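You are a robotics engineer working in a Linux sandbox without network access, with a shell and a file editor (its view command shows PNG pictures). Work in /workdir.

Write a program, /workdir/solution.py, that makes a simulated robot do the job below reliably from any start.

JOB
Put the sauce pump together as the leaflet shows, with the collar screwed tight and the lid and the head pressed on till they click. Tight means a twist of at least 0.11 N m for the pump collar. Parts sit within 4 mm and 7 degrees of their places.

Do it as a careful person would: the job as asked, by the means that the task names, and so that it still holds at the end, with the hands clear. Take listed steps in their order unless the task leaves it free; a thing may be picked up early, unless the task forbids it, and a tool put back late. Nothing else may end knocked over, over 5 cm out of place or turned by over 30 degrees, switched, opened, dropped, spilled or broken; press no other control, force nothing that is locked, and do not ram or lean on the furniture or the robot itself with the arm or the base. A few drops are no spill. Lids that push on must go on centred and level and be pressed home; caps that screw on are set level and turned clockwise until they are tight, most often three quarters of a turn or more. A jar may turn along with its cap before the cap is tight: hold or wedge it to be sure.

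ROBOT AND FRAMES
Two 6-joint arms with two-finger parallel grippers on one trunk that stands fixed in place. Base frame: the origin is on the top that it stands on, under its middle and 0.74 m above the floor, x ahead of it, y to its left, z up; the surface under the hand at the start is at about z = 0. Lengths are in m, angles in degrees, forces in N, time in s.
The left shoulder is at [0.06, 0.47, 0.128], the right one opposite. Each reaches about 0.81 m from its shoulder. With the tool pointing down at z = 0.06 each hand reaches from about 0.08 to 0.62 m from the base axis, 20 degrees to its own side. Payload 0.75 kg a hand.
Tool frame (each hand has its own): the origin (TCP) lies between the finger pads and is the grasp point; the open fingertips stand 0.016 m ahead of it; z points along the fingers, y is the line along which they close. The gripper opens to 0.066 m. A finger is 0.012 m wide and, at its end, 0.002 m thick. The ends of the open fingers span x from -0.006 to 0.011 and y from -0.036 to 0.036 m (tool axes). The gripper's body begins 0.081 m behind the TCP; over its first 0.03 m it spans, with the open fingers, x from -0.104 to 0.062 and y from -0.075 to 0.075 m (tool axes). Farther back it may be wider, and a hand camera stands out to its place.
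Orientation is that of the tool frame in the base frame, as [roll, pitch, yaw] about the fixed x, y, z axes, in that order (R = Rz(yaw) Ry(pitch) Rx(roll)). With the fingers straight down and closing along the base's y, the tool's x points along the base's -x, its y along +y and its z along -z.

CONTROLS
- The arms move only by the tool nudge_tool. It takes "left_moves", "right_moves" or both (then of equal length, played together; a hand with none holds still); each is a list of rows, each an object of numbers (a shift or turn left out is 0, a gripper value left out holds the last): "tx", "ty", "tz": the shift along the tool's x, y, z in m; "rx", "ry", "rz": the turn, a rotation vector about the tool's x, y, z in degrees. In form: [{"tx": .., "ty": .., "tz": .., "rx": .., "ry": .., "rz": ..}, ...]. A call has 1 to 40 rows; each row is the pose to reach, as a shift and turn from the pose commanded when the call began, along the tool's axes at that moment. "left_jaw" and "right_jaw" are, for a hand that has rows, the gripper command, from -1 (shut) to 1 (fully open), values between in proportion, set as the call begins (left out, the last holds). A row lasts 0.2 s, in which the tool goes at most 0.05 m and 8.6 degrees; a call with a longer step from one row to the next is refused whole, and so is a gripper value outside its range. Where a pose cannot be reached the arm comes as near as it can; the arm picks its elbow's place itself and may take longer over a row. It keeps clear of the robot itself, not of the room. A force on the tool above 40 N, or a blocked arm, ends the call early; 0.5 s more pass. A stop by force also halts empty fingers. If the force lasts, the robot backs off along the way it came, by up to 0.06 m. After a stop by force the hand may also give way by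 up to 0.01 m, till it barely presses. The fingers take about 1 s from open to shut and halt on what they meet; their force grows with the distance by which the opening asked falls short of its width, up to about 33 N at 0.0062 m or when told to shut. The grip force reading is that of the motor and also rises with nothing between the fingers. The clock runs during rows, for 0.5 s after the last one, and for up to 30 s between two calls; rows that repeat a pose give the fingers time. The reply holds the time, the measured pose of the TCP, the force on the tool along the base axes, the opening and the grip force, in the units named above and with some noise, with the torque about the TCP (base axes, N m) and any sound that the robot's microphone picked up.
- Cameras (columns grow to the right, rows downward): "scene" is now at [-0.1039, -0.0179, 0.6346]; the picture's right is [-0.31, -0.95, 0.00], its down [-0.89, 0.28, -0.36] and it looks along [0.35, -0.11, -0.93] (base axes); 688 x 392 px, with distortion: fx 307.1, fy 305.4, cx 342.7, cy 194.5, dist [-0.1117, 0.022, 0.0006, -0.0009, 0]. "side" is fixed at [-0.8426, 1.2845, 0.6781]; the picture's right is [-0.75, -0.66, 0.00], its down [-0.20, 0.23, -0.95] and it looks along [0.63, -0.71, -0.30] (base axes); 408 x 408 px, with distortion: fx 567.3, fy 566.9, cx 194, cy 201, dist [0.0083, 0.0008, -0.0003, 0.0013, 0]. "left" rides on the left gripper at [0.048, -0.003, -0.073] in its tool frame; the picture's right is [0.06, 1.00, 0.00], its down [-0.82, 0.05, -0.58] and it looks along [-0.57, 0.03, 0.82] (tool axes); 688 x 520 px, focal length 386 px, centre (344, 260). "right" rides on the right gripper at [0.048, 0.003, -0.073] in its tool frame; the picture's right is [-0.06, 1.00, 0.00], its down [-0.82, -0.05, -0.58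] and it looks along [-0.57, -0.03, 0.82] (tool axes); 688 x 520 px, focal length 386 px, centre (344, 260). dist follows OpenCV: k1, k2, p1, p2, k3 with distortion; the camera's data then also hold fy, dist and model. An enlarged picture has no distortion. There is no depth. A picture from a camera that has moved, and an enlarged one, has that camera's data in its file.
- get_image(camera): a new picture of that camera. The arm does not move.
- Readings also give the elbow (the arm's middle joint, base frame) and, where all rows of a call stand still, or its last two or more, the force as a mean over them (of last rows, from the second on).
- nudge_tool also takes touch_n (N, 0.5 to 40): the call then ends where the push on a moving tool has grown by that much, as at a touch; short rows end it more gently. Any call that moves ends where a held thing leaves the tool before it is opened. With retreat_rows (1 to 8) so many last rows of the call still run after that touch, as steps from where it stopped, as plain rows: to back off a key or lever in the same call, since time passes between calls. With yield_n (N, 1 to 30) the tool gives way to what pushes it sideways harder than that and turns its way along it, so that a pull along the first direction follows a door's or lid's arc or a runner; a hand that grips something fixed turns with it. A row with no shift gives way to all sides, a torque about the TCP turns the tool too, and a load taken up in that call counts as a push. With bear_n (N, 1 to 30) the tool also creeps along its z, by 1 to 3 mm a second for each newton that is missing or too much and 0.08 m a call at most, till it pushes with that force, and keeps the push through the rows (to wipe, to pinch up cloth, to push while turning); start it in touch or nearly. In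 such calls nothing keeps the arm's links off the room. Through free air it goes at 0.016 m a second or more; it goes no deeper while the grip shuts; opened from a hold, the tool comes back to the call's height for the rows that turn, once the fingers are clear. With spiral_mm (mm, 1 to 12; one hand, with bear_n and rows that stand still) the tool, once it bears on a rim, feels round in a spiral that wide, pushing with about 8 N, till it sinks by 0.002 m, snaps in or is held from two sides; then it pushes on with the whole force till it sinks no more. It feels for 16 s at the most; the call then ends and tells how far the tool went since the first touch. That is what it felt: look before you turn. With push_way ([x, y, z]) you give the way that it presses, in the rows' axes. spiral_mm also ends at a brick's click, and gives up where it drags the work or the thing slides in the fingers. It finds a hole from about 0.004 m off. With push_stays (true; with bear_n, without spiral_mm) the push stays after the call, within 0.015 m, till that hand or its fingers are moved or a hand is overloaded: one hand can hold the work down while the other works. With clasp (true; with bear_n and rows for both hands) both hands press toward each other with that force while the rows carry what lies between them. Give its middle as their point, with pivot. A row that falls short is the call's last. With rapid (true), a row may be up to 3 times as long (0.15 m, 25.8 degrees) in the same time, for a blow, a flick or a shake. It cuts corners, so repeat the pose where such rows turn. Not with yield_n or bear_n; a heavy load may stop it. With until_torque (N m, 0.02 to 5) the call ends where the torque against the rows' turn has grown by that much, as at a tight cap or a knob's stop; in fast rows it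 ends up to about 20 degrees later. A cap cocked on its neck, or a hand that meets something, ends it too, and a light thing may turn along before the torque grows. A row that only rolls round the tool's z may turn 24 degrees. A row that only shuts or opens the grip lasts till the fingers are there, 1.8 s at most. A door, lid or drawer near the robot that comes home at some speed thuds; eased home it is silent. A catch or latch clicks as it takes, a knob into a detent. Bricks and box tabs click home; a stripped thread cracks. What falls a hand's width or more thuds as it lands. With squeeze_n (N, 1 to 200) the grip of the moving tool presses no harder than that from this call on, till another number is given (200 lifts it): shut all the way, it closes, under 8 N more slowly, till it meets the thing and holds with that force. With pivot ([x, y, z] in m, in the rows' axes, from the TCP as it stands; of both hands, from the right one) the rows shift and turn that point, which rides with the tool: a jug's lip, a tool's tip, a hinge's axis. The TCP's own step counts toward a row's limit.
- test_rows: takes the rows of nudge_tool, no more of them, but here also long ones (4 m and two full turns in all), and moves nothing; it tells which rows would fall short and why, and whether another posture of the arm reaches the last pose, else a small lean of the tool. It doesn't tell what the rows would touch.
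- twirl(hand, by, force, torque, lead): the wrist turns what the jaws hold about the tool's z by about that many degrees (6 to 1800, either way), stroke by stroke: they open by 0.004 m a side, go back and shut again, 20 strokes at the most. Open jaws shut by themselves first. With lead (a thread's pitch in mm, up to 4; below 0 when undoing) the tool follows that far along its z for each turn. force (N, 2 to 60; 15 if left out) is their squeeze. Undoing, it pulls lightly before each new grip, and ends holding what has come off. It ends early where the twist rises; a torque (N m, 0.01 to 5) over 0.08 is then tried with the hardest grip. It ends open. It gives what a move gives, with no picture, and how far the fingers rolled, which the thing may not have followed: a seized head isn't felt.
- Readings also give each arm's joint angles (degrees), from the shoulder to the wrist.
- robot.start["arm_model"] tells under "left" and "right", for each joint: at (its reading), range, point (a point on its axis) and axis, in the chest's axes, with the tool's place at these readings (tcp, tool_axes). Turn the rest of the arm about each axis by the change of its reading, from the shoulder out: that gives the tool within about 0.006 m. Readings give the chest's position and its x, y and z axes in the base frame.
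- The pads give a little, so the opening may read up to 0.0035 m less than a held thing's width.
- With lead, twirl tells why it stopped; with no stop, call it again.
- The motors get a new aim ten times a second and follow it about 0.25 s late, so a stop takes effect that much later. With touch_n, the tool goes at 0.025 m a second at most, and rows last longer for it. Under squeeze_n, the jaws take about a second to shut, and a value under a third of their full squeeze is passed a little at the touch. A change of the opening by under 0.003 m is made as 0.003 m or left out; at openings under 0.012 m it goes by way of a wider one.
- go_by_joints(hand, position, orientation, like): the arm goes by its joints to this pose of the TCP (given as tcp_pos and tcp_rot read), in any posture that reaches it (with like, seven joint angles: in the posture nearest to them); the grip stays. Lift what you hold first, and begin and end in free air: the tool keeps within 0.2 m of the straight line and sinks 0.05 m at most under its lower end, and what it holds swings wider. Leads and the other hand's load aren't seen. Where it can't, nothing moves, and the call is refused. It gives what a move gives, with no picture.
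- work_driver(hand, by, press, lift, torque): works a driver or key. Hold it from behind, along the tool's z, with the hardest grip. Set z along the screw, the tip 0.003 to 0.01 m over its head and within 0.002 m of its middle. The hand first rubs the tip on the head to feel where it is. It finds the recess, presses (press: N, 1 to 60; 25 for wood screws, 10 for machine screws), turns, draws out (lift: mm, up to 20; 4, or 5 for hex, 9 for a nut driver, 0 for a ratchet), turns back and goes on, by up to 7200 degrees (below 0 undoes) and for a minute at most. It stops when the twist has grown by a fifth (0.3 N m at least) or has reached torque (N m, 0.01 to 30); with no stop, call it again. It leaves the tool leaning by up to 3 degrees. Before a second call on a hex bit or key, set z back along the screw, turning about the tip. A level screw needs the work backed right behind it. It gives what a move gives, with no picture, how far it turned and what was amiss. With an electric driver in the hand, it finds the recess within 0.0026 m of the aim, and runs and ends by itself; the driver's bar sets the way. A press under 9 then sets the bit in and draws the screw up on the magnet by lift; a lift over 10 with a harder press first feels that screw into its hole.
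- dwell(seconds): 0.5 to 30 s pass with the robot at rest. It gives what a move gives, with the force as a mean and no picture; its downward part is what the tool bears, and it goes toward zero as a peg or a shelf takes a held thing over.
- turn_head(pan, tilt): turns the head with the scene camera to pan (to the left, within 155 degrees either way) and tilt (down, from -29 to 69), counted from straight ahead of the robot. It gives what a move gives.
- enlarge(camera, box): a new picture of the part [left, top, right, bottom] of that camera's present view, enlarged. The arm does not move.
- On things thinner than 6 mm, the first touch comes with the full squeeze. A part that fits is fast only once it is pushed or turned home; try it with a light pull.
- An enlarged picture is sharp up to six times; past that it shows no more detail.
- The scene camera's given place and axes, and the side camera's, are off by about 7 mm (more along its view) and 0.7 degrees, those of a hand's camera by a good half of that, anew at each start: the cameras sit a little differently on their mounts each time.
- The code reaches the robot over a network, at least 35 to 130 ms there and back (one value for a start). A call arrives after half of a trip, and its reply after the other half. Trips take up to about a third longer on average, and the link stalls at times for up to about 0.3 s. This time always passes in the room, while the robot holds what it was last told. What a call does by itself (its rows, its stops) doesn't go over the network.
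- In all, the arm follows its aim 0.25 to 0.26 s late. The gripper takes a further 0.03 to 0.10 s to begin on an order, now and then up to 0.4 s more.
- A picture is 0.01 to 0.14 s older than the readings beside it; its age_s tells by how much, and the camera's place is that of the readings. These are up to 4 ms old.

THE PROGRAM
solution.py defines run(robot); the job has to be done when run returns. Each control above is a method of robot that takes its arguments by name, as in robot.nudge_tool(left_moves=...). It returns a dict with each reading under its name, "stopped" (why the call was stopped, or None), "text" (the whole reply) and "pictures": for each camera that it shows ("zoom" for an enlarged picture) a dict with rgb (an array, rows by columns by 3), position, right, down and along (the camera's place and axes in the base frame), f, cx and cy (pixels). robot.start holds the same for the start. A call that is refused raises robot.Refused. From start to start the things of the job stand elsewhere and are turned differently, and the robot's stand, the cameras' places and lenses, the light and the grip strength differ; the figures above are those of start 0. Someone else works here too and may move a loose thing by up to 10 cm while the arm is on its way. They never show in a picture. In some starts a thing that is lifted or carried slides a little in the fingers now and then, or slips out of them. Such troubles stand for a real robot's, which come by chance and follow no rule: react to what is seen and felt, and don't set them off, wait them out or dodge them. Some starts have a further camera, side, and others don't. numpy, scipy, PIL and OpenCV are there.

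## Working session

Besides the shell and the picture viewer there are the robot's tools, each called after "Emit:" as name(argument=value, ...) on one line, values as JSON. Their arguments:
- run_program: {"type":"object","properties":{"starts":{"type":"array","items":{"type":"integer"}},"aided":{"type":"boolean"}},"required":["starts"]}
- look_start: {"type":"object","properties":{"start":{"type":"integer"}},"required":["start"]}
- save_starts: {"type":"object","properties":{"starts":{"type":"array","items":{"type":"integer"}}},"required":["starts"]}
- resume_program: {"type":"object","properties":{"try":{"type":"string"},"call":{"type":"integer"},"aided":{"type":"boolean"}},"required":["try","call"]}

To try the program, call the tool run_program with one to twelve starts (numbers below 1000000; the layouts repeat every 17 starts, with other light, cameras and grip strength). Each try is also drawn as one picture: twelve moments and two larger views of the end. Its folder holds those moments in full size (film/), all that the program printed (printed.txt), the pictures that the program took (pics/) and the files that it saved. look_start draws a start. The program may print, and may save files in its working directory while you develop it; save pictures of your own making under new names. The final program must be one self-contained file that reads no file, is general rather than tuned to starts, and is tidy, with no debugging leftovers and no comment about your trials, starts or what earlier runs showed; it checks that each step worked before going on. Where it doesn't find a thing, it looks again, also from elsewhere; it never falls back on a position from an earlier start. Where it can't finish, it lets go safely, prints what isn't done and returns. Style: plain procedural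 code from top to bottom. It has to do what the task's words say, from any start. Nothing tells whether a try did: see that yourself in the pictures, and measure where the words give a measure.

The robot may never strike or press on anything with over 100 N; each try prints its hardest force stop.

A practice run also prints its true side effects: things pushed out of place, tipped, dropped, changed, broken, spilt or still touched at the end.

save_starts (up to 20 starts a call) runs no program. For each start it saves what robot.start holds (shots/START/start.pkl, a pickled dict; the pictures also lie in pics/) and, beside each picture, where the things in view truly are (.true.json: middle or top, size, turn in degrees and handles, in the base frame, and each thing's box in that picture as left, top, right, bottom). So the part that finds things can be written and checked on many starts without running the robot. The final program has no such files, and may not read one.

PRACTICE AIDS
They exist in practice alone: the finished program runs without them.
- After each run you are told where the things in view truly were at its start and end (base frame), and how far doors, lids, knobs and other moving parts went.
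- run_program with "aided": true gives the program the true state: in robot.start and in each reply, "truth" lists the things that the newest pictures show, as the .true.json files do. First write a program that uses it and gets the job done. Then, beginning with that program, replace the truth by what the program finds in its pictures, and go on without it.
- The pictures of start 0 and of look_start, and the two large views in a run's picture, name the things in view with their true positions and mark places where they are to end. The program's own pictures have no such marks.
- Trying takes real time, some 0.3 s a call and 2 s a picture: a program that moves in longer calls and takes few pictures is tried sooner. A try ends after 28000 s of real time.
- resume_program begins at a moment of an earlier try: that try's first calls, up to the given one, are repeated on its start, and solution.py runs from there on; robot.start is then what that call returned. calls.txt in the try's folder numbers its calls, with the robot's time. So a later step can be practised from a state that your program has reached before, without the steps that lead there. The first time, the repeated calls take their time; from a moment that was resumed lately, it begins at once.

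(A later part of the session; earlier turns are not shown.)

```bash
cd /workdir && cat src/80_take.py src/85_insert.py src/90_run.py dev/dbg.py
```

```text
# ---------------------------------------------------------------- taking and letting go

SEEN = 0.3  # the share of its edges that a thing shows at the least when it is where it was fitted


def doubt_of(name):
    mm, degrees = IN_FINGERS if holder(name) else LOOSE
    return mm, 0 if name == 'ball' else degrees


def grip_of(name):
    """The pose of the tool in the frame of the part that it holds."""
    return inv(world(name)) @ world(holder(name))


def is_over_pot(name):
    return norm((world(name)[:3, 3] - world('pot')[:3, 3])[:2]) < 0.04 and world(name)[2, 3] > 0.02


def sight(robot, hand, name):
    """Makes sure of a part's pose with the camera of a hand that is near it."""
    views = [look(robot, camera) for camera in dict.fromkeys([holder(name) or hand, hand])]
    if observe(views, name, doubt_of(name))[name][-1] < SEEN:
        if not holder(name):
            del FRAMES[name]
        raise Setback(f'the {name} is not where it was')


def close_on(robot, hand, name, index):
    """From the standoff, goes in to a grasp and shuts the fingers on the part."""
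    grasp, width, height, _ = (column[index] for column in grasps(name))
    point = apply(inv(grasp), height * UP)
    set_jaws(robot, hand, opening(width))
    settle(robot, hand, world(name) @ grasp @ pose(-0.8 * STANDOFF * UP), point, tolerances(UP, 3, 3, 3))
    for tolerance in (2, 1):
        tool = world(name) @ grasp
        settle(robot, hand, tool, point, tolerances(tool[:3, 2], tolerance, 1.5 * tolerance, 2.5))
        if tolerance > 1:
            sight(robot, hand, name)
    set_jaws(robot, hand, 0, squeeze_n=12 if name == 'ball' else 200)
    if not -0.005 < ARMS[hand]['width'] - width < 0.003:
        raise Setback(f'the fingers did not close on the {name}')
    point = apply(inv(world(hand)) @ world(name), height * UP)
    put(hand + ' grip', world(hand) @ pose(point), hand)
    put(name, world(name), hand + ' grip')
    put(hand + ' grip', world(hand) @ pose(point * [1, 0, 1]), hand)


def lift(robot, name):
    """Raises a held part straight up till it is clear of what it stood on or in."""
    hand, low = holder(name), apply(world(name), SKIN[name])[:, 2].min()
    top = max(apply(world(other), SKIN[other])[:, 2].max() for other in family('pot'))
    rise = top + 0.02 - low if is_over_pot(name) else STANDOFF + 0.01 - low
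    if rise > 0.005:
        settle(robot, hand, pose(rise * UP) @ world(hand), 0 * UP, tolerances(UP, 6, 6, 5))


def let_go(robot, hand):
    """Opens the fingers a little and draws them back along their length."""
    set_jaws(robot, hand, ARMS[hand]['width'] + 0.009)
    drive(robot, hand, straight(hand, world(hand) @ pose(-STANDOFF * UP)), 0.012)


def fetch(robot, name):
    """Picks a part up from where it lies. The grasp is chosen anew after each look from close by."""
    hands = SIDE
    for looked in (False, True, True, True):
        hand, index = choose_grasp(name, hands)
        standoff = world(name) @ grasps(name)[0][index] @ pose(-STANDOFF * UP)
        gap = twist_between(world(hand), standoff)
        if looked and norm(gap[:3]) < 0.02 and norm(gap[3:]) < 10 * DEG:
            break
        travel(robot, hand, inverse(hand, standoff))
        sight(robot, hand, name)
        hands = [hand]
    close_on(robot, hand, name, index)
    lift(robot, name)
    sight(robot, hand, name)


def hand_over(robot, name):
    """Passes a part to the other hand, which takes it so that it can be put in."""
    giver = holder(name)
    taker, plan = OTHER[giver], plan_handover(giver, name, grip_of(name), ARMS[giver]['width'])
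    if not plan:
        set_down(robot, name)
        raise Setback(f'the {name} had to be taken anew')
    index, meeting = plan
    travel(robot, taker, parked(taker))
    travel(robot, giver, inverse(giver, meeting @ grip_of(name)))
    for distance in (2 * STANDOFF, STANDOFF):
        q = inverse(taker, world(name) @ grasps(name)[0][index] @ pose(-distance * UP))
        if joint_margin(q) > 0:
            travel(robot, taker, q)
            sight(robot, taker, name)
    close_on(robot, taker, name, index)
    let_go(robot, giver)
    travel(robot, giver, parked(giver))
    sight(robot, taker, name)


def set_down(robot, name):
    """Lays a held part on an open spot of the table."""
    hand = holder(name)
    poses = pose(RNG.uniform((0.1, -0.4, 0), (0.42, 0.4, 0), (1500, 3)), spin(2, RNG.uniform(0, 2 * np.pi, 1500)))
    resting = np.array([*resting_axes(name), world(name)[:3, :3]])
    poses = poses @ pose(axes=resting[RNG.integers(len(resting), size=1500)])
    poses[:, 2, 3] = 3 * MM - apply(poses, SKIN[name])[..., 2].min(1)
    tools = poses @ grip_of(name)
    cost, q = strain(hand, np.stack([pose(STANDOFF * UP) @ tools, tools, tools @ pose(-STANDOFF * UP)], 1))
    cost = cost + 1 - poses[:, 2, 2]
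    for i in np.argsort(cost)[:np.isfinite(cost).sum()]:
        flat = floor_distance(apply(poses[i], SKIN[name])).min() > 2.9 * MM
        if flat and clearance(hand, q[i], ARMS[hand]['width'] + 0.009).min() > 4 * MM and clearance(hand, q[i, :1], FULL_WIDTH) > 0.025:
            travel(robot, hand, q[i, 0])
            sight(robot, hand, name)
            settle(robot, hand, poses[i] @ grip_of(name), 0 * UP, tolerances(UP, 5, 2, 4))
            put(name, world(name))
            return let_go(robot, hand)
    raise Setback(f'there is no room to put the {name} down')


# ---------------------------------------------------------------- putting in

GAP = 5 * MM  # at which a part is lined up above its place
TIGHT_HEIGHT = 26.3 * MM  # of the screwed collar above the lid
WRIST_FRICTION = 0.11
TWIST = 0.22  # N m, twice what is asked for


def mouth_of(name):
    return apply(world(FITS[name][0]), FITS[name][1] * MM * UP)


def views_of_mouth(robot, name, cameras):
    return [look(robot, camera, mouth_of(name), 0.09 if name == 'lid' else 0.06) for camera in cameras]


def post_viewer(robot, hand, name):
    """Sets a free hand to watch the place of a part from the side; gives the cameras that now see it."""
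    place = mouth_of(name) + GAP * UP
    ahead = unit((place - world('scene camera')[:3, 3]) * [1, 1, 0])
    posted = post_camera(robot, hand, place, (0.19, 0.24), (15, 25, 35), lambda eyes: 0.8 * np.abs(unit(eyes - place) @ ahead))
    return ['scene'] + [hand] * posted


def watch(robot, name, cameras):
    """Brings the poses of a held part and of its place up to date."""
    guide = FITS[name][0]
    wobble = {} if guide == 'pot' else {guide: ((0.5, 0.5, 0.7), (0.3, 0.3, 0))}
    shown = observe(views_of_mouth(robot, name, cameras), name, doubt_of(name), wobble)
    if shown[name].max() < SEEN:
        raise Setback(f'the {name} is not seen in the fingers')
    if np.sort(shown['pot'])[-2] < SEEN:
        raise Setback('the pot is not where it was')


def aim(name, turn, depth):
    """The pose of the tool for a depth of the held part, and the part's nose in the tool's frame."""
    upright = inv(turn @ grip_of(name))
    return seat(name, depth) @ inv(upright), apply(upright, FITS[name][2] * MM * UP)


def line_up(robot, name, turn, cameras):
    """Brings the nose of a held part exactly over its place, looking again after each move."""
    hand = holder(name)
    for _ in range(7):
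        watch(robot, name, cameras)
        error = miss(hand, *aim(name, turn, -GAP))
        if norm(error[:2]) < 1.1 * MM and abs(error[2]) < 3.5 * MM and norm(error[3:5]) < 2 * DEG:
            return
        if error[2] < -0.012:
            settle(robot, hand, *aim(name, turn, -GAP - 0.007), tolerances(UP, 2, 3, 2))
        else:
            settle(robot, hand, *aim(name, turn, -GAP), tolerances(UP, 0.7, 2.5, 2))
    raise Setback(f'the {name} could not be lined up')


def sink(robot, name, turn, depth):
    """Lowers a held part to a depth. The arm is soft, so a part that catches is not pushed hard."""
    hand, (tool, nose) = holder(name), aim(name, turn, depth)
    if miss(hand, tool, nose)[2] < -0.016:
        drive(robot, hand, straight(hand, tool), 0.005)
    for _ in range(3):
        if miss(hand, tool, nose)[2] > -0.003 or nudge(robot, hand, tool, nose, tolerances(UP, 0.4, 2, 2))[hand + '_ft_force'][2] > 14:
            break
    if miss(hand, tool, nose)[2] < -0.0045:
        raise Setback(f'the {name} does not go in')


def press(robot, name):
    """Pushes a held part straight down, ever harder, till it clicks."""
    hand = holder(name)
    start = world(hand)
    for push in np.arange(6, 46, 2.5):
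        tool = pose(np.r_[start[:2, 3], world(hand)[2, 3]], start[:3, :3])
        if name in CLICKED or drive(robot, hand, [inverse(hand, tool)], push=push, free=False)[hand + '_ft_force'][2] > 33:
            break
    drive(robot, hand, [ARMS[hand]['q']], free=False)
    if name not in CLICKED:
        raise Setback(f'the {name} did not click')


def insert(robot, name):
    """Lines a held part up with its place, lowers it and lets go."""
    for _ in range(2):
        hand = holder(name)
        cost, depths = placings(hand, name, grip_of(name), ARMS[hand]['width'])
        if np.isfinite(cost.min()):
            break
        hand_over(robot, name)
    else:
        raise Setback(f'the {name} cannot be put in as it is held')
    turn, last = turns(name)[cost.argmin()], depths[cost.argmin()]
    travel(robot, hand, inverse(hand, aim(name, turn, hover_depth(name))[0]))
    cameras = [hand, *post_viewer(robot, OTHER[hand], name)]
    line_up(robot, name, turn, cameras)
    CLICKED.discard(name)
    sink(robot, name, turn, min(7 * MM, last))
    if name in PRESSED:
        press(robot, name)
    elif last > 10 * MM:
        for depth in np.linspace(7 * MM, last, 2 + int(last / 0.026))[1:]:
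            watch(robot, name, cameras)
            sink(robot, name, turn, depth)
    put(name, world(name))
    let_go(robot, hand)


def is_seated(robot, name):
    """Looks whether a part that was let go over the pot sits in its place. If not, it is a loose thing again."""
    guide, _, _, way = FITS[name]
    hand = min(SIDE, key=lambda hand: norm(world(hand)[:3, 3] - mouth_of(name)))
    home = seat(name, way * MM)
    if name in ('ball', 'spring'):
        travel(robot, OTHER[hand], parked(OTHER[hand]))
        post_camera(robot, hand, mouth_of(name), (0.13, 0.16, 0.2), (89,))
        observe([look(robot, hand)], 'pot', SHIFTED)
        views, doubt = [look(robot, hand, mouth_of(name), 0.02)], (0.5, 0)
    else:
        views, doubt = views_of_mouth(robot, name, [hand, *post_viewer(robot, OTHER[hand], name)]), ((0.7, 0.7, 2.5), 1.2)
    put(name, home, 'lid' if name == 'collar' else guide)
    shown = observe(views, name, doubt)[name].max() > SEEN or name in ('ball', 'spring')
    off = twist_between(home, world(name))
    if shown and norm(off[:3]) < 2.5 * MM and lean(world(name)) < 4 * DEG and (name in CLICKED or name not in PRESSED):
        return True
    put(name, world(name))
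    if not shown:
        del FRAMES[name]
    return False


def screw_collar(robot):
    """Takes the collar from straight above and turns it clockwise, stroke by stroke, till it is tight."""
    tools = world('lid') @ pose(0.06 * UP) @ pose(axes=spin(2, np.arange(0, 360, 10) * DEG) @ spin(1, np.pi))
    options = []
    for hand in SIDE:
        cost, q = strain(hand, np.stack([tools @ pose(-STANDOFF * UP), tools], 1))
        options += [(cost[i] + abs(q[i, 0, 5] + 50 * DEG), hand, i) for i in np.nonzero(np.isfinite(cost))[0]]
    if not options:
        raise Setback('the collar is out of reach')
    _, hand, i = min(options)
    travel(robot, OTHER[hand], parked(OTHER[hand]))
    set_jaws(robot, hand, FULL_WIDTH)
    travel(robot, hand, inverse(hand, tools[i] @ pose(-STANDOFF * UP)))
    tight = False
    for _ in range(16):
        for tolerance in (2.5, 1):
            views = [look(robot, hand), look(robot, 'scene', mouth_of('barrel'), 0.09)]
            if observe(views, 'collar', ((0.3, 0.3, 1), (0.5, 0.5, 0)))['collar'].max() < SEEN:
                raise Setback('the collar is not where it was')
            tool = pose(apply(world('lid'), 0.06 * UP), tools[i, :3, :3])
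            near = norm(miss(hand, tool, 0 * UP)[:3]) < 0.008
            if not tight:
                settle(robot, hand, tool, 0 * UP, tolerances(UP, 1 if near else 2.5, 3, 2))
            if near:
                break
        height = world('collar')[2, 3] - world('lid')[2, 3]
        if tight and height < TIGHT_HEIGHT + 1.5 * MM:
            return let_go(robot, hand)
        start = ARMS[hand]['q'][5]
        set_jaws(robot, hand, 0, squeeze_n=200)
        drive(robot, hand, [ARMS[hand]['q']], push=6, free=False)
        tight = bool(roll(robot, hand, 98, 2.5, until_torque=0.15)['stopped'])
        if tight:
            tight = any(roll(robot, hand, 0.7, 1)[hand + '_moment'][2] > WRIST_FRICTION + TWIST for _ in range(12))
        drive(robot, hand, [ARMS[hand]['q']], free=False)
        set_jaws(robot, hand, 0.06)
        roll(robot, hand, (start - ARMS[hand]['q'][5]) / DEG, 12)
    raise Setback('the collar does not get tight')


# ---------------------------------------------------------------- the job

ATTEMPTS = 7


def get_bearings(robot):
    """Finds all things, and shows the pot to each hand's camera to learn the errors of that arm."""
    for hand in SIDE:
        drive(robot, hand, [parked(hand)])
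    survey(robot)
    for hand in SIDE:
        post_camera(robot, hand, apply(world('pot'), 0.06 * UP), (0.33,), (45, 55, 65))
        observe([look(robot, hand)], 'pot', SHIFTED)


def install(robot, name):
    """One go at a part, from wherever it now is."""
    if name in FRAMES and not holder(name) and is_over_pot(name) and is_seated(robot, name):
        return
    survey(robot)
    if name == 'head':
        read_label(robot)
    if name not in FRAMES:
        hunt(robot, name)
    if not holder(name):
        fetch(robot, name)
    insert(robot, name)
    if not is_seated(robot, name):
        raise Setback(f'the {name} does not sit in its place')


def tighten(robot):
    survey(robot)
    screw_collar(robot)


def recover(robot):
    """After a setback: feels what each hand still holds, and takes the hands out of tight places."""
    note(robot.dwell(seconds=1.5))
    for hand in SIDE:
        for name in family(hand):
            if ARMS[hand]['width'] < 0.005 or name in CLICKED:
                put(name, world(name))
                if not is_over_pot(name):
                    del FRAMES[name]
    for hand in sorted(SIDE, key=lambda hand: len(family(hand))):
        if family(hand):
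            lift(robot, family(hand)[0])
        elif clearance(hand, ARMS[hand]['q'][None], ARMS[hand]['width'])[0] < 0.012:
            let_go(robot, hand)


def persist(robot, step, *arguments):
    """Tries a step till it has worked; tells whether it did."""
    for attempt in range(ATTEMPTS):
        for action in ([lambda: recover(robot)] if attempt else []) + [None]:
            try:
                if action is None:
                    step(robot, *arguments)
                    return True
                action()
            except (Setback, robot.Refused) as trouble:
                print(f'Setback: {trouble}')
    return False


def clear_away(robot):
    """Puts down whatever is still held and takes both hands away from the work."""
    for hand in SIDE:
        for name in family(hand):
            set_down(robot, name)
    park(robot)


def run(robot):
    get_ready(robot)
    steps = [('finding the things', get_bearings)] + [(f'putting in the {name}', install, name) for name in FITS]
    steps.insert(-1, ('tightening the collar', tighten))
    while steps and persist(robot, *steps[0][1:]):
        steps.pop(0)
    if steps:
        persist(robot, recover)
    persist(robot, clear_away)
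    print('Not done: ' + ', '.join(step[0] for step in steps) if steps else 'The sauce pump is put together.')
import pickle,time,sys,os,copy,traceback,functools
np.set_printoptions(precision=1,suppress=True,linewidth=200)
_LOG=open('log.txt','w'); _T0=time.time(); _S=dict(clock=0,n=0,calls=0,truth={},depth=0,pics=[])
_NAME={'sauce pot':'pot','pot lid':'lid','pump barrel':'barrel','valve ball':'ball','pump spring':'spring','pump plunger':'plunger','pump collar':'collar','pump head':'head'}
def _log(*a): print('%4.0f/%4.0f c%d'%(_S['clock'],time.time()-_T0,_S['calls']),' '*_S['depth'],*a,file=_LOG,flush=True)
def _short(v):
    if isinstance(v,(str,bool,int,np.integer)) or v is None: return str(v)
    if isinstance(v,float): return '%.3f'%v
    if isinstance(v,(tuple,list)) and len(v)<4: return '('+','.join(_short(x) for x in v)+')'
    return '_'
_SAVE='fetch insert screw_collar hand_over install'.split()
def _trace(n):
    f=globals().get(n)
    if f is None: return
    def g(*a,**k):
        if n in _SAVE: pickle.dump((FRAMES,ARMS,LENSES,CLICKED),open('s%04d.pkl'%_S['calls'],'wb'))
        _log(n,*[s for s in map(_short,a) if s!='_']); _S['depth']+=1; t=time.process_time()
        try: r=f(*a,**k)
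        except Setback as e:
            if not getattr(e,'seen',0): _log('!! SETBACK',e); e.seen=1
            raise
        finally: _S['depth']-=1
        if r is not None and _short(r)!='_': _log(' ->',n,_short(r),'cpu %.1f'%(time.process_time()-t))
        return r
    globals()[n]=g
for _n in 'survey fetch insert close_on press choose_grasp hand_over plan_handover hunt screw_collar read_label recover is_seated set_down install sink line_up clear_away lift'.split(): _trace(_n)
def _overlay(v,names,q):
    im=(255*(v['rgb'][:,:,::-1]/255.)**0.75).astype(np.uint8).copy()
    for n in names:
        for p in outline(v,n,9)[1]: cv2.circle(im,tuple(int(a) for a in p*8),8,(0,255,0),-1,cv2.LINE_AA,3)
    cv2.putText(im,v['camera']+' '+q,(4,14),0,0.5,(0,255,255)); out=np.zeros((520,688,3),np.uint8); out[:im.shape[0],:im.shape[1]]=im[:520,:688]; return out
_observe=observe
def observe(views,name,doubt=(0,0),others=()):
    before={k:world(k) for k in FRAMES}; _S['n']+=1; t=time.process_time()
    pickle.dump((dict(FRAMES),copy.deepcopy(ARMS),[(v['camera'],v['f'],v['centre'],cv2.imencode('.jpg',v['rgb'],[1,93])[1]) for v in views],name,(doubt,others)),open('o%03d.pkl'%_S['n'],'wb'))
    Q=_observe(views,name,doubt,others); q=Q[name]; t=time.process_time()-t
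    mv=lambda k:(lambda w:'%s %s %.1f'%(k,w[:3]*1000,norm(w[3:])/DEG))(twist_between(before[k]@pose(MIDDLE.get(k,0*UP)),world(k)@pose(MIDDLE.get(k,0*UP))))
    tr=_S['truth'].get(name); err='' if not tr or name=='head' else 'err %s'%((apply(world(name),MIDDLE[name])-tr['centre'])*1000)
    _log('obs',_S['n'],name,np.round(q*100).astype(int),'pot',np.round(Q.get('pot',0*q)*100).astype(int),'|',' | '.join(mv(k) for k in dict.fromkeys((name,'left','right','pot')) if k in before and norm(before[k]-world(k))>1e-5),err)
    cv2.imwrite('o%03d.jpg'%_S['n'],np.hstack([_overlay(v,present(FIXED),'%d %s %.2f'%(_S['n'],name,x)) for v,x in zip(views,q)]),[1,80])
    return Q
_best_fit=best_fit
def best_fit(view,name,*a):
    r=_best_fit(view,name,*a); _S['score']=r; return r
_find=find
def find(view,name):
    r=_find(view,name); tr=_S['truth'].get(name)
    _log('find',name,r,'%.2f'%_S['score'],*([apply(world(name),MIDDLE[name])*1000,'lean %.0f'%(lean(world(name))/DEG)] if r else []),*(['true',tr['centre'],tr['tilt']] if tr else []))
    if not r or view['camera']!='scene camera': _S['n']+=1; pickle.dump((dict(FRAMES),copy.deepcopy(ARMS),[(view['camera'],view['f'],view['centre'],cv2.imencode('.jpg',view['rgb'],[1,93])[1])],name,None),open('o%03d.pkl'%_S['n'],'wb')); _log('  saved',_S['n'])
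    return r
_label=label_direction
def label_direction(views):
    r=_label(views); _S['n']+=1; pickle.dump((dict(FRAMES),copy.deepcopy(ARMS),[(v['camera'],v['f'],v['centre'],cv2.imencode('.jpg',v['rgb'],[1,93])[1]) for v in views],'label',None),open('o%03d.pkl'%_S['n'],'wb'))
    _log('LABEL',_S['n'],'%.0f'%(r/DEG),'true',_S['truth'].get('pot',{'yaw':np.nan})['yaw']-90); return r
_roll=roll
def roll(robot,hand,degrees,step,**o):
    r=_roll(robot,hand,degrees,step,**o); t=_S['truth']
    if degrees>0: _log('roll %.1f q6 %.1f'%(degrees,ARMS[hand]['q'][5]/DEG),'M',r[hand+'_moment'],*(['collar',t['collar']['centre'][2],t['collar']['yaw'],'lid',t['lid']['yaw'],'pot',t['pot']['yaw']] if t else []))
    return r
_settle=settle
def settle(robot,hand,tool,point,weights):
    c=_S['calls']; e=miss(hand,tool,point); _settle(robot,hand,tool,point,weights); f=miss(hand,tool,point)
    _log('settle',hand,e[:3]*1000,'%.1f'%(norm(e[3:])/DEG),'->',f[:3]*1000,'%.1f'%(norm(f[3:])/DEG),'in',_S['calls']-c)
_drive=drive
def drive(robot,hand,path,pace=0.033,push=0.0,free=True):
    a=world(hand); _S['path']=path; r=_drive(robot,hand,path,pace,push,free); g=forward(hand,path[-1])
    if push or pace>0.03 and free: _log('drive',hand,'n%d'%len(path),'push %.0f'%push,'want',(g-a)[:3,3]*1000,'short',(g-world(hand))[:3,3]*1000,'F',r[hand+'_ft_force'],'w %.1f'%(r[hand+'_width']*1000),*(['q',np.degrees(path[-1]).round()] if free else []))
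    return r
_nudge=nudge
def nudge(robot,hand,tool,point,weights,free=True):
    a=miss(hand,tool,point); q=ARMS[hand]['q'].copy(); l=ARMS[hand]['lead']-SAG; r=_nudge(robot,hand,tool,point,weights,free); b=miss(hand,tool,point)
    f=lambda v:' '.join('%5.2f'%x for x in v/DEG)
    print(hand,'c%d'%_S['calls'],a[:3]*1000,'->',b[:3]*1000,'| lead',f(l[:3]),'| want',f(_S['path'][-1]-q),'| got',f(ARMS[hand]['q']-q),file=_NUD,flush=True); return r
_NUD=open('nudges.txt','w')
class _Robot:
    def __init__(s,r): s.r=r; s.start=r.start; s.Refused=r.Refused
    def __getattr__(s,n):
        def call(**k):
            r=getattr(s.r,n)(**k); _S['calls']+=1; _S['clock']=r.get('clock',_S['clock'])
            for t in r.get('truth',()):
                if t['name'] in _NAME:
                    m=_NAME[t['name']]; o=_S['truth'].get(m); _S['truth'][m]=t
                    if m not in ('ball','spring','collar') and not (m in FRAMES and holder(m)) and (o is None or norm(np.subtract(o['centre'],t['centre']))>0.0015 or abs(o['tilt']-t['tilt'])>1.5 or abs(o['yaw']-t['yaw'])>3) and _S['calls']>20: _log('   truth',m,t['centre'],'yaw',t['yaw'],'tilt',t['tilt'])
            extra=[l for l in r.get('text','').split('\n') if n not in('enlarge','get_image') and l and not l.startswith(('clock','left_','right_','chest','head pan','left joints','right joints'))]
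            if extra or r.get('stopped'): _log('   TEXT',n,extra,r.get('stopped'))
            if any(x.endswith('_jaw') for x in k): _log('jaws',{x:round(v,2) for x,v in k.items() if not x.endswith('moves')},r['left_width'],r['right_width'])
            return r
        return call
_run=run
def run(robot):
    try: globals().get('experiment',_run)(_Robot(robot))
    except Exception: _log(traceback.format_exc()); print(traceback.format_exc()[-200:])
    _log('FINAL',*['%s %s y%s t%s;'%(k,t['centre'],t['yaw'],t['tilt']) for k,t in _S['truth'].items()]); _log('END'); print('real %.0f s, cpu %.0f s'%(time.time()-_T0,time.process_time()))
```

```bash
cd /workdir && cat src/30_vision.py src/40_find.py; cat build.py; python3 build.py dbg
```

```text
# ---------------------------------------------------------------- fitting shapes to pictures

FINGER_LINES = np.array([[(9.28, 33, 15.6), (-0.8, 33, 15.68)], [(-0.8, 33, 15.68), (-10.2, 33, -40)],
                         [(9.28, 33, 15.6), (19.16, 33, -25)], [(9.28, 34.3, 15.6), (19.5, 44.84, -25)]]) * MM


def solid_edges(at, profile, eye, step):
    eye, steps = eye - at, np.diff(profile, axis=0)
    normals = unit(steps[:, ::-1] * [1, -1])
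    rows = []
    for i, (r, z) in enumerate(profile[:-1]):
        if r > 0:
            angle = np.linspace(0, 2 * np.pi, max(8, int(2 * np.pi * r / step)), endpoint=False)
            n = unit(normals[i] + normals[i - 1])
            rows.append(np.broadcast_arrays(angle, r, 0, z, 0, 1, 0, n[0], 0, n[1]))
        n, count = normals[i], int(norm(steps[i] * [1, norm(eye[:2]) / norm(eye)]) / step)
        cosine = (n @ profile[i] - n[1] * eye[2]) / (n[0] * norm(eye[:2]) + 1e-9)
        if n[0] > 0.2 and abs(cosine) < 1 and count:
            t = (np.arange(count) + 0.5) / count
            for sign in (1, -1):
                angle = np.arctan2(eye[1], eye[0]) + sign * np.arccos(cosine)
                rows.append(np.broadcast_arrays(angle, r + t * steps[i, 0], 0, z + t * steps[i, 1],
                                                steps[i, 0], 0, steps[i, 1], n[0], 0, n[1]))
    rows = np.hstack(rows).T
    out = rows[:, 1:].reshape(-1, 3, 3) @ spin(2, -rows[:, 0])
    out[:, 0] += at
    return out


def wire_edges(line, radius, eye):
    middle, along = (line[1:] + line[:-1]) / 2, np.diff(line, axis=0)
    side = unit(np.cross(along, eye - middle))
    return np.vstack([np.stack([middle + s * radius * side, along, 3 * s * side], 1) for s in (1, -1)])


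def line_edges(lines, middle, step):
    rows = []
    for a, b in lines:
        points = np.linspace(a, b, int(norm(b - a) / step) + 2)[1:-1]
        rows.append(np.stack(np.broadcast_arrays(points, b - a, np.sign((a + b) / 2 - middle)), 1))
    return np.vstack(rows)


def ball_edges(sight):
    """The silhouette of the shiny ball and, while it lies on the table, the horizon that it mirrors."""
    angle = np.linspace(0, 2 * np.pi, 40, endpoint=False)
    level = np.c_[np.cos(angle), np.sin(angle), 0 * angle]
    across = unit(np.cross(sight, (0.3, 0.5, 0.1)))
    curves = [level[:, :2] @ [across, np.cross(sight, across)]]
    if FRAMES['ball'][0] is None:
        curves.append(unit(level + sight))
    return np.vstack([np.stack([6.5 * MM * n, np.roll(n, 1, 0) - np.roll(n, -1, 0), n], 1) for n in curves])


def edges(name, eye, step):
    """Place, direction and outward normal of points on the creases and the silhouette of a thing."""
    if name in SIDE:
        return line_edges(np.vstack([FINGER_LINES, FINGER_LINES * [1, -1, 1]]), 0, step)
    if name == 'spring':
        return wire_edges(HELIX, 0.7 * MM, eye)
    if name == 'ball':
        return ball_edges(unit(eye))
    rows = [solid_edges(at, profile, eye, step) for at, profile in SOLIDS.get(name, ())]
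    if name == 'head':
        rows.append(wire_edges(np.linspace(SPOUT[:-1], SPOUT[1:], 3, False, axis=1).reshape(-1, 3), SPOUT_RADIUS, eye))
    if name in BOXES:
        corners = np.c_[tuple(grid(*BOXES[name].T))]
        lines = [(corners[i], corners[i | bit]) for i in range(8) for bit in (1, 2, 4) if not i & bit]
        rows.append(line_edges(lines, BOXES[name].mean(0), 2 * step))
    return np.vstack(rows)


def make_view(rgb, f, centre, camera):
    smooth = cv2.GaussianBlur(16 * np.sqrt(rgb.astype(np.float32) + 6), (0, 0), 1.0)
    gx, gy = (cv2.Sobel(smooth, cv2.CV_32F, dx, 1 - dx, ksize=1, scale=0.5) for dx in (1, 0))
    xx, xy, yy = (cv2.transform(a * b, np.ones((1, 3))) for a, b in ((gx, gx), (gx, gy), (gy, gy)))
    power = xx + yy
    floor = 14 * max(1.0, float(np.median(power[::4, ::4])))
    way = (cv2.phase(xx - yy, 2 * xy) * (24 / np.pi)).astype(np.uint8) % 48
    return dict(rgb=rgb, f=f, centre=np.array(centre) - 0.5, camera=camera, smooth=smooth, way=way,
                strength=power / (power + floor), size=np.array(rgb.shape[1::-1]))


def view_of(picture, camera):
    return make_view(picture['rgb'], picture['f'], (picture['cx'], picture['cy']), camera)


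def project(view, P):
    local = apply(inv(world(view['camera'])), P)
    return view['f'] * local[..., :2] / local[..., 2:].clip(0.01) + view['centre']


def unproject(view, pixels, height):
    """Where the rays through the pixels come down to a height."""
    T = world(view['camera'])
    rays = np.c_[(pixels - view['centre']) / view['f'], np.ones(len(pixels))] @ T[:3, :3].T
    return T[:3, 3] + rays * (height - T[2, 3]) / rays[:, 2:].clip(None, -0.02)


def outline(view, name, spacing=6, alone=False):
    """The edge points of a thing that should show in the view: places, pixels and pixel normals."""
    T, eye = world(name), world(view['camera'])[:3, 3]
    source = apply(inv(T), eye)
    rows = edges(name, source, max(spacing * norm(source) / view['f'], 0.001)) @ T[:3, :3].T
    P = rows[:, 0] + T[:3, 3]
    pixels = project(view, P)
    shown = np.all((pixels > 3) & (pixels < view['size'] - 4), 1)
    if name not in SIDE:
        skip = (set(FRAMES) - {name} if alone else set()) | {'spring', 'ball'}
        shown[shown] = ~hidden((P + 0.0003 * rows[:, 2])[shown], eye, skip)
    along = unit(project(view, P + 1e-4 * unit(rows[:, 1])) - pixels)
    return P[shown], pixels[shown], along[shown, ::-1] * [1, -1]


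def sensitivity(view, name, P, free):
    """How the pixels of points on a thing move when the free frames move by their doubt."""
    T = world(view['camera'])
    local = apply(inv(T), P)
    A = view['f'] / local[:, 2:, None] * (T[:3, :2].T - local[:, :2, None] / local[:, 2:, None] * T[:3, 2])
    blocks = []
    for frame, doubt in free.items():
        sign = (frame in ancestry(name)) - (frame in ancestry(view['camera']))
        blocks.append(sign * np.dstack([A, np.cross((P - world(frame)[:3, 3])[:, None], A)]) @ doubt)
    return np.dstack(blocks)


def window(image, corner, size, shrink):
    """A part of an image, shrunk, with zeros where it passes the border."""
    part = cv2.warpAffine(image, np.c_[np.eye(2), -corner], [int(s * shrink) for s in size], flags=cv2.INTER_NEAREST)
    return cv2.resize(part, [int(s) for s in size], interpolation=cv2.INTER_AREA) if shrink > 1 else part


def edge_maps(view, corner, size, shrink):
    """For each of twelve directions, how much edge runs across it in a window of the view."""
    way, strength = (window(view[key], corner, size * shrink, 1) for key in ('way', 'strength'))
    gain = np.cos((np.arange(256) + 0.5) * np.pi / 48 - np.arange(12)[:, None] * np.pi / 12) ** 24 - 0.12
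    return [cv2.resize(cv2.LUT(way, g) * strength, [int(s) for s in size], interpolation=cv2.INTER_AREA)
            for g in gain.astype(np.float32)]


def soften(maps, blur):
    return np.sqrt(np.stack([cv2.GaussianBlur(m, (0, 0), blur) for m in maps]).clip(0) + 0.005)


def direction_of(normals):
    return np.round(np.arctan2(normals[:, 1], normals[:, 0]) * 12 / np.pi).astype(int) % 12


def search(view, pixels, normals, J):
    """The step, in units of doubt, that lays the points best on edges; found from coarse to fine."""
    pick = RNG.permutation(len(pixels))[:200]
    pixels, ways, J = pixels[pick], direction_of(normals[pick]), J[pick].reshape(-1, J.shape[2])
    _, spread, basis = np.linalg.svd(J / np.sqrt(len(pick)), full_matrices=False)
    if spread[0] < 2:
        return np.zeros(J.shape[1])
    spread, basis = spread[spread > 0.5], basis[spread > 0.5]
    corner = (pixels.min(0) - 4 * spread[0] - 8).clip(-8).astype(int)
    size = (np.minimum(pixels.max(0) + 4 * spread[0], view['size']) + 8 - corner).astype(int) // 2
    maps, moves = edge_maps(view, corner, size, 2), (basis @ J.T).astype(np.float32)
    blur = max(1.6, spread[0] / 10)
    steps = RNG.normal(size=(3000, len(spread))) * 1.3 * (spread > blur)
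    steps[0] = 0
    while True:
        soft = soften(maps, blur / 2)
        at = (pixels - corner + 0.5).astype(np.float32) + (steps.astype(np.float32) @ moves).reshape(len(steps), -1, 2)
        column, row = (at / 2).astype(np.int32).clip(0, size - 1).transpose(2, 0, 1)
        score = soft[ways, row, column].mean(1)
        best = steps[np.argsort(0.004 * (steps ** 2).sum(1) - score / score.max())[:30]]
        if blur < 1.5:
            return best[0] @ basis
        jitter = RNG.normal(size=(900, len(spread))) * np.minimum(0.8 * blur / spread, 0.5)
        jitter[::30] = 0
        steps, blur = np.repeat(best, 30, 0) + jitter, 0.65 * blur


def edge_offsets(view, pixels, normals, reach):
    """Offsets of the edges met along each point's normal, and how much each is to be believed."""
    s = np.arange(-reach - 1, reach + 1.25, 0.5)
    strips = []
    for side in (-2, 0, 2):
        at = pixels[:, None] + side * normals[:, None, ::-1] * [1, -1] + s[:, None] * normals[:, None]
        strips.append(cv2.remap(view['smooth'], at.astype(np.float32), None, cv2.INTER_LINEAR, None, cv2.BORDER_REPLICATE))
    mean = sum(strips) / 3
    slope = norm(mean[:, 2:] - mean[:, :-2], axis=2)
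    askew = norm(strips[0] - strips[2], axis=2)[:, 2:-2] / 4
    left, middle, right = slope[:, :-2], slope[:, 1:-1], slope[:, 2:]
    offset = s[2:-2] + 0.25 * np.clip((left - right) / np.minimum(left - 2 * middle + right, -1e-6), -1, 1)
    peak = (middle >= left) & (middle > right) & (middle > 1.2)
    return offset, peak * middle ** 2 / (middle ** 2 + 12 + 6 * askew ** 2)


def model(view, names, free):
    rows = [(name, *outline(view, name)) for name in names]
    return (np.vstack([row[2] for row in rows]), np.vstack([row[3] for row in rows]),
            np.vstack([sensitivity(view, name, P, free) for name, P, _, _ in rows]))


def refine(models, tolerance, pull, information):
    """One round of robust least squares on (view, pixels, normals, sensitivity); gives step, information, matches."""
    found = [edge_offsets(view, pixels, normals, int(3 * tolerance + 1)) for view, pixels, normals, _ in models]
    offset, belief = (np.vstack(column) for column in zip(*found))
    J = np.vstack([np.einsum('ij,ijk->ik', normals, J) for _, _, normals, J in models])
    step = np.zeros(J.shape[1])
    for _ in range(6):
        weight = belief * np.exp(-0.5 * ((offset - (J @ step)[:, None]) / tolerance) ** 2)
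        weight /= (weight.sum(1, keepdims=True) + 0.15) * (2 * tolerance) ** 2
        total = information + J.T @ (J * weight.sum(1, keepdims=True))
        step = np.linalg.solve(total, J.T @ (weight * offset).sum(1) + pull)
    match = (belief * np.exp(-0.5 * ((offset - (J @ step)[:, None]) / 1.2) ** 2)).max(1)
    return step, total, [part.mean() for part in np.split(match, np.cumsum([len(m[1]) for m in models])[:-1])]


def fit(views, groups, doubts):
    """Moves frames till the groups of things lie on their edges in all views.

    doubts gives for each frame that may move how far off it may be, as (mm, degrees) along and about its
    parent's axes. The result tells for each view and group what share of its edges was found, NaN if it is out of sight.
    """
    free = {name: np.kron(np.eye(2), world(FRAMES[name][0])[:3, :3]) * np.r_[np.ones(3) * mm * MM, np.ones(3) * deg * DEG]
            for name, (mm, deg) in sorted(doubts.items(), key=lambda item: len(ancestry(item[0])))}
    start = {name: FRAMES[name] for name in free}

    def move_to(x):
        for name, step in zip(free, x.reshape(-1, 6)):
            FRAMES[name] = start[name]
            put(name, shifted(world(name), free[name] @ step), start[name][0])
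        return x

    x, information = np.zeros(6 * len(free)), np.eye(6 * len(free))
    quality, pairs = np.full((len(views), len(groups)), np.nan), []
    for i, j in np.ndindex(quality.shape):
        pixels, normals, J = model(views[i], groups[j], free)
        if len(pixels) < 15:
            continue
        before, root, total = x, np.linalg.cholesky(inv(information)), information
        x, quality[i, j] = move_to(x + root @ search(views[i], pixels, normals, J @ root)), 0
        for tolerance in (2.5, 1.4):
            found = views[i], *model(views[i], groups[j], free)
            if len(found[1]):
                step, total, (quality[i, j],) = refine([found], tolerance, information @ (before - x), information)
                x = move_to(x + step)
        if quality[i, j] > 0.2:
            information, pairs = total, pairs + [(i, j)]
        else:
            x = move_to(before)
    for tolerance in (1.1, 0.7):
        models = {(i, j): (views[i], *model(views[i], groups[j], free)) for i, j in pairs}
        models = {pair: found for pair, found in models.items() if len(found[1])}
        if models:
            step, _, quality[tuple(zip(*models))] = refine(list(models.values()), tolerance, -x, np.eye(len(x)))
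            x = move_to(x + step)
    return quality


# ---------------------------------------------------------------- finding things

COLOUR = {'leaflet': 'white', 'works board': 'grey', 'cap board': 'grey', 'pot': 'white', 'lid': 'black',
          'collar': 'brown', 'head': 'brown', 'barrel': 'white', 'plunger': 'red or white', 'spring': 'glint', 'ball': 'sparkle'}
FLAT = ('leaflet', *BOARDS, 'pot')
WALL = 0.61
LIKE_ENOUGH = 0.25


def back_wall():
    return world('leaflet')[0, 3] + 0.19 if 'leaflet' in FRAMES else 0.6


def ramp(value, zero, one):
    return np.clip((value - zero) / (one - zero), 0, 1)


def colour_maps(view):
    """How well each pixel suits each colour, judged against the wood of the table around it."""
    if 'colours' not in view:
        red, green, blue = cv2.split(np.log(cv2.GaussianBlur(view['rgb'], (0, 0), 1.0).astype(np.float32) + 8))
        warm, yellow = red - green, green - blue
        wood = (warm > 0.1) & (yellow > 0.2) & (green > np.log(50))
        wood[0, 0] = True
        warm, yellow = warm - np.median(warm[wood]), yellow - np.median(yellow[wood])
        wood = (wood & (np.abs(warm) < 0.09) & (np.abs(yellow) < 0.12)).astype(np.float32)
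        total, weight = (cv2.GaussianBlur(cv2.resize(m, (64, 48), interpolation=cv2.INTER_AREA), (0, 0), 3)
                         for m in (green * wood, wood))
        light = green - cv2.resize((total + 1e-3 * total.mean()) / (weight + 1e-3 * weight.mean() + 1e-12), view['size'])
        plain = ramp(warm + yellow, -0.2, -0.4) * view['rgb'].any(2)
        corners = np.sqrt(cv2.cornerMinEigenVal(cv2.cvtColor(view['smooth'], cv2.COLOR_RGB2GRAY), 5).clip(0))
        table, patches = np.zeros_like(wood), cv2.findNonZero(cv2.erode(wood, np.ones((7, 7))))
        if patches is not None:
            cv2.fillConvexPoly(table, cv2.convexHull(patches), 1)
        white = plain * ramp(light, -0.15, 0.15)
        view['colours'] = {
            'white': white, 'red or white': np.maximum(white, ramp(warm, 0.35, 0.6)),
            'black': plain * ramp(light, -0.6, -0.9), 'grey': plain * ramp(light, 0.15, -0.05) * ramp(light, -1.0, -0.7),
            'brown': ramp(warm, 0.02, 0.12) * ramp(warm, 0.6, 0.4) * ramp(light, -0.2, -0.45),
            'glint': ramp(corners, 2, 6), 'sparkle': ramp(corners, 3, 8), 'table': table}
    return view['colours']


def colour_of(view, name):
    """How well each pixel suits a thing or what it carries."""
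    return np.max([colour_maps(view)[COLOUR[other]] for other in [name, *family(name)]], 0)


def resting_axes(name):
    """The ways in which a thing can lie or stand."""
    yaw, flip = spin(2, np.arange(0, 360, 12) * DEG), spin(1, np.array([0, np.pi]))
    side = yaw @ spin(1, np.pi / 2)
    return {'leaflet': spin(2, np.arange(-16, 17, 4) * DEG) @ spin(1, 30 * DEG),
            'works board': spin(2, np.arange(0, 360, 5) * DEG), 'cap board': spin(2, np.arange(0, 360, 5) * DEG),
            'pot': flip[:1], 'ball': flip[:1], 'lid': flip, 'spring': [flip[0], *side[:15]],
            'collar': [*flip, *side[::2], *yaw[::5] @ spin(1, 14 * DEG)],
            'barrel': [flip[0], *side, *yaw[::2] @ spin(1, 70 * DEG)], 'plunger': [flip[0], *side],
            'head': [*yaw, *yaw @ flip[1], *side @ spin(2, 78 * DEG), *side @ spin(2, -78 * DEG)]}[name]


def rest_on_ray(view, name, axes, pixel):
    """The pose of a thing that rests on the table or a board with its middle seen at the pixel."""
    points = (SKIN[name] - MIDDLE[name]) @ axes.T
    height = 0.008 * (name == 'leaflet') - points[:, 2].min()
    place = unproject(view, pixel[None], height + 0.008)[0]
    if name in FLAT or floor_distance(place * [1, 1, 0] + 0.009 * UP) > 0.002:
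        place = unproject(view, pixel[None], height)[0]
    return pose(place - axes @ MIDDLE[name], axes)


def open_ground(view, name):
    """Where the view shows table that no known thing covers, on a coarse grid of pixels."""
    pixels = np.c_[tuple(grid(*[np.arange(2, n, 5) for n in view['size']]))]
    P = unproject(view, pixels, 0.0095)
    far = 1.5 if name == 'leaflet' else back_wall() - 0.02
    free = (np.abs(P[:, 1]) < np.where(P[:, 0] < 0.1, 0.36, WALL - 0.03)) & (P[:, 0] > -0.2) & (P[:, 0] < far)
    free[free] = ~hidden(P[free], world(view['camera'])[:3, 3], () if name == 'ball' else BOARDS)
    if name in FLAT:
        free &= floor_distance(P) > 0.005
    free = cv2.erode(free.reshape(len(np.unique(pixels[:, 0])), -1).T.astype(np.float32), np.ones((3, 3)))
    free = cv2.resize(free, view['size'], interpolation=cv2.INTER_NEAREST)
    return free * colour_maps(view)['table'] if view['camera'] == 'scene camera' and name != 'leaflet' else free


def colour_peaks(view, name, colour, count):
    """The pixels around which there is most of the colour, and the size of the thing there in pixels."""
    T = world(view['camera'])
    blur = SIZE[name] * view['f'] / T[2, 3] / 2.5
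    shrink = max(1, int(blur / 2))
    amount = cv2.GaussianBlur(window(colour, np.zeros(2), view['size'] // shrink, shrink), (0, 0), blur / shrink)
    rows, columns = np.nonzero((amount == cv2.dilate(amount, np.ones((9, 9)))) & (amount > max(0.03, 0.2 * amount.max())))
    pixels = (np.c_[columns, rows][np.argsort(-amount[rows, columns])[:count]] + 0.5) * shrink
    return zip(pixels, SIZE[name] * view['f'] / (apply(inv(T), unproject(view, pixels, 0.02))[:, 2]))


def guesses(view, name, colour):
    """Scored poses from sliding the outline, in every resting way, about each peak of the colour."""
    found = []
    for peak, radius in colour_peaks(view, name, colour, 6):
        shrink, reach = max(2, int(radius / 16)), 16
        half = int(1.6 * radius / shrink) + reach + 2
        corner, size = (peak - half * shrink).astype(int), np.array([2 * half] * 2)
        maps = np.concatenate([soften(edge_maps(view, corner, size, shrink), 0.8), [window(colour, corner, size, shrink)]])
        slides = np.lib.stride_tricks.sliding_window_view(maps, (2 * reach + 1,) * 2, (1, 2))

        def mean_over(planes, pixels):
            column, row = (((pixels - corner) / shrink).astype(int) - reach).clip(0, slides.shape[1] - 1).T
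            return slides[planes, row, column].mean(0)

        for axes in resting_axes(name):
            put(name, rest_on_ray(view, name, axes, peak))
            _, pixels, normals = outline(view, name, radius / 10, alone=True)
            if len(pixels) > 10:
                inside = project(view, apply(world(name), MIDDLE[name] + 0.8 * (SKIN[name] - MIDDLE[name])))
                score = 2 * mean_over(direction_of(normals), pixels) + mean_over(12, inside)
                offset = (np.array(np.unravel_index(score.argmax(), score.shape))[::-1] - reach) * shrink
                found.append((score.max(), rest_on_ray(view, name, axes, peak + offset)))
    return [T for _, T in sorted(found, key=lambda guess: -guess[0])]


def likeness(view, name, quality, colour):
    """The share of edges found, marked down where the colour is wrong or much of the thing is hidden."""
    shown = len(outline(view, name)[0]) / (len(outline(view, name, alone=True)[0]) + 1)
    column, row = project(view, apply(world(name), MIDDLE[name] + 0.7 * (SKIN[name] - MIDDLE[name]))).astype(int).clip(
        0, view['size'] - 1).T
    return np.nan_to_num(quality) * ramp(shown, 0, 0.7) * ramp(colour[row, column].mean(), -0.1, 0.3)


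def lower_to_floor(view, name):
    """Slides a thing along its line of sight till it rests on the table or, if it is small, on a board."""
    T = world(name)
    ray = unit(apply(T, MIDDLE[name]) - world(view['camera'])[:3, 3])
    for _ in range(3):
        P = apply(T, SKIN[name])
        T = pose(ray * (P[:, 2] - 0.008 * (name == 'leaflet') if name in FLAT else floor_distance(P)).min()) @ T
    put(name, T)


def best_fit(view, name, poses, doubt, colour):
    """Fits a thing from each of the poses and keeps the best; gives its likeness."""
    results = [(0, pose())]
    for T in poses:
        put(name, T)
        quality = fit([view], [family(name)], {name: doubt})[0, 0]
        results.append((likeness(view, name, quality, colour), world(name)))
    score, T = max(results, key=lambda result: result[0])
    put(name, T)
    return score


def find(view, name):
    """Searches the whole view for a thing, with what it carries, and tells whether it was found."""
    before, colour = dict(FRAMES), colour_of(view, name)
    carried = {other: FRAMES.pop(other) for other in family(name)[1:]}
    FRAMES.pop(name, None)
    colour = colour * open_ground(view, name)
    poses = guesses(view, name, colour)[:6]
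    FRAMES.update(carried)
    score = best_fit(view, name, poses, ((6, 6, 6), (0, 0, 2.5)) if name in FLAT else (3, 0 if name == 'ball' else 6), colour)
    if name == 'spring' and score:
        score = best_fit(view, name, world(name) @ pose(axes=spin(2, np.arange(8) * np.pi / 4)), (2, 4), colour)
    lower_to_floor(view, name)
    if name not in FLAT and score:
        score = best_fit(view, name, [world(name)], ((1, 1, 0.3), 0 if name == 'ball' else 3), colour)
    if score < LIKE_ENOUGH:
        del FRAMES[name]
        FRAMES.update(before)
    return score >= LIKE_ENOUGH


import glob,sys
s=''.join(open(f).read() for f in sorted(glob.glob('/workdir/src/[0-9]*.py'))).rstrip()+'\n'
open('/workdir/dev/sol.py','w').write(s)
for a in sys.argv[1:]:
    if a!='final': s+='\n\n'+open(f'/workdir/dev/{a}.py').read()
if len(sys.argv)>1: open('/workdir/solution.py','w').write(s)
```

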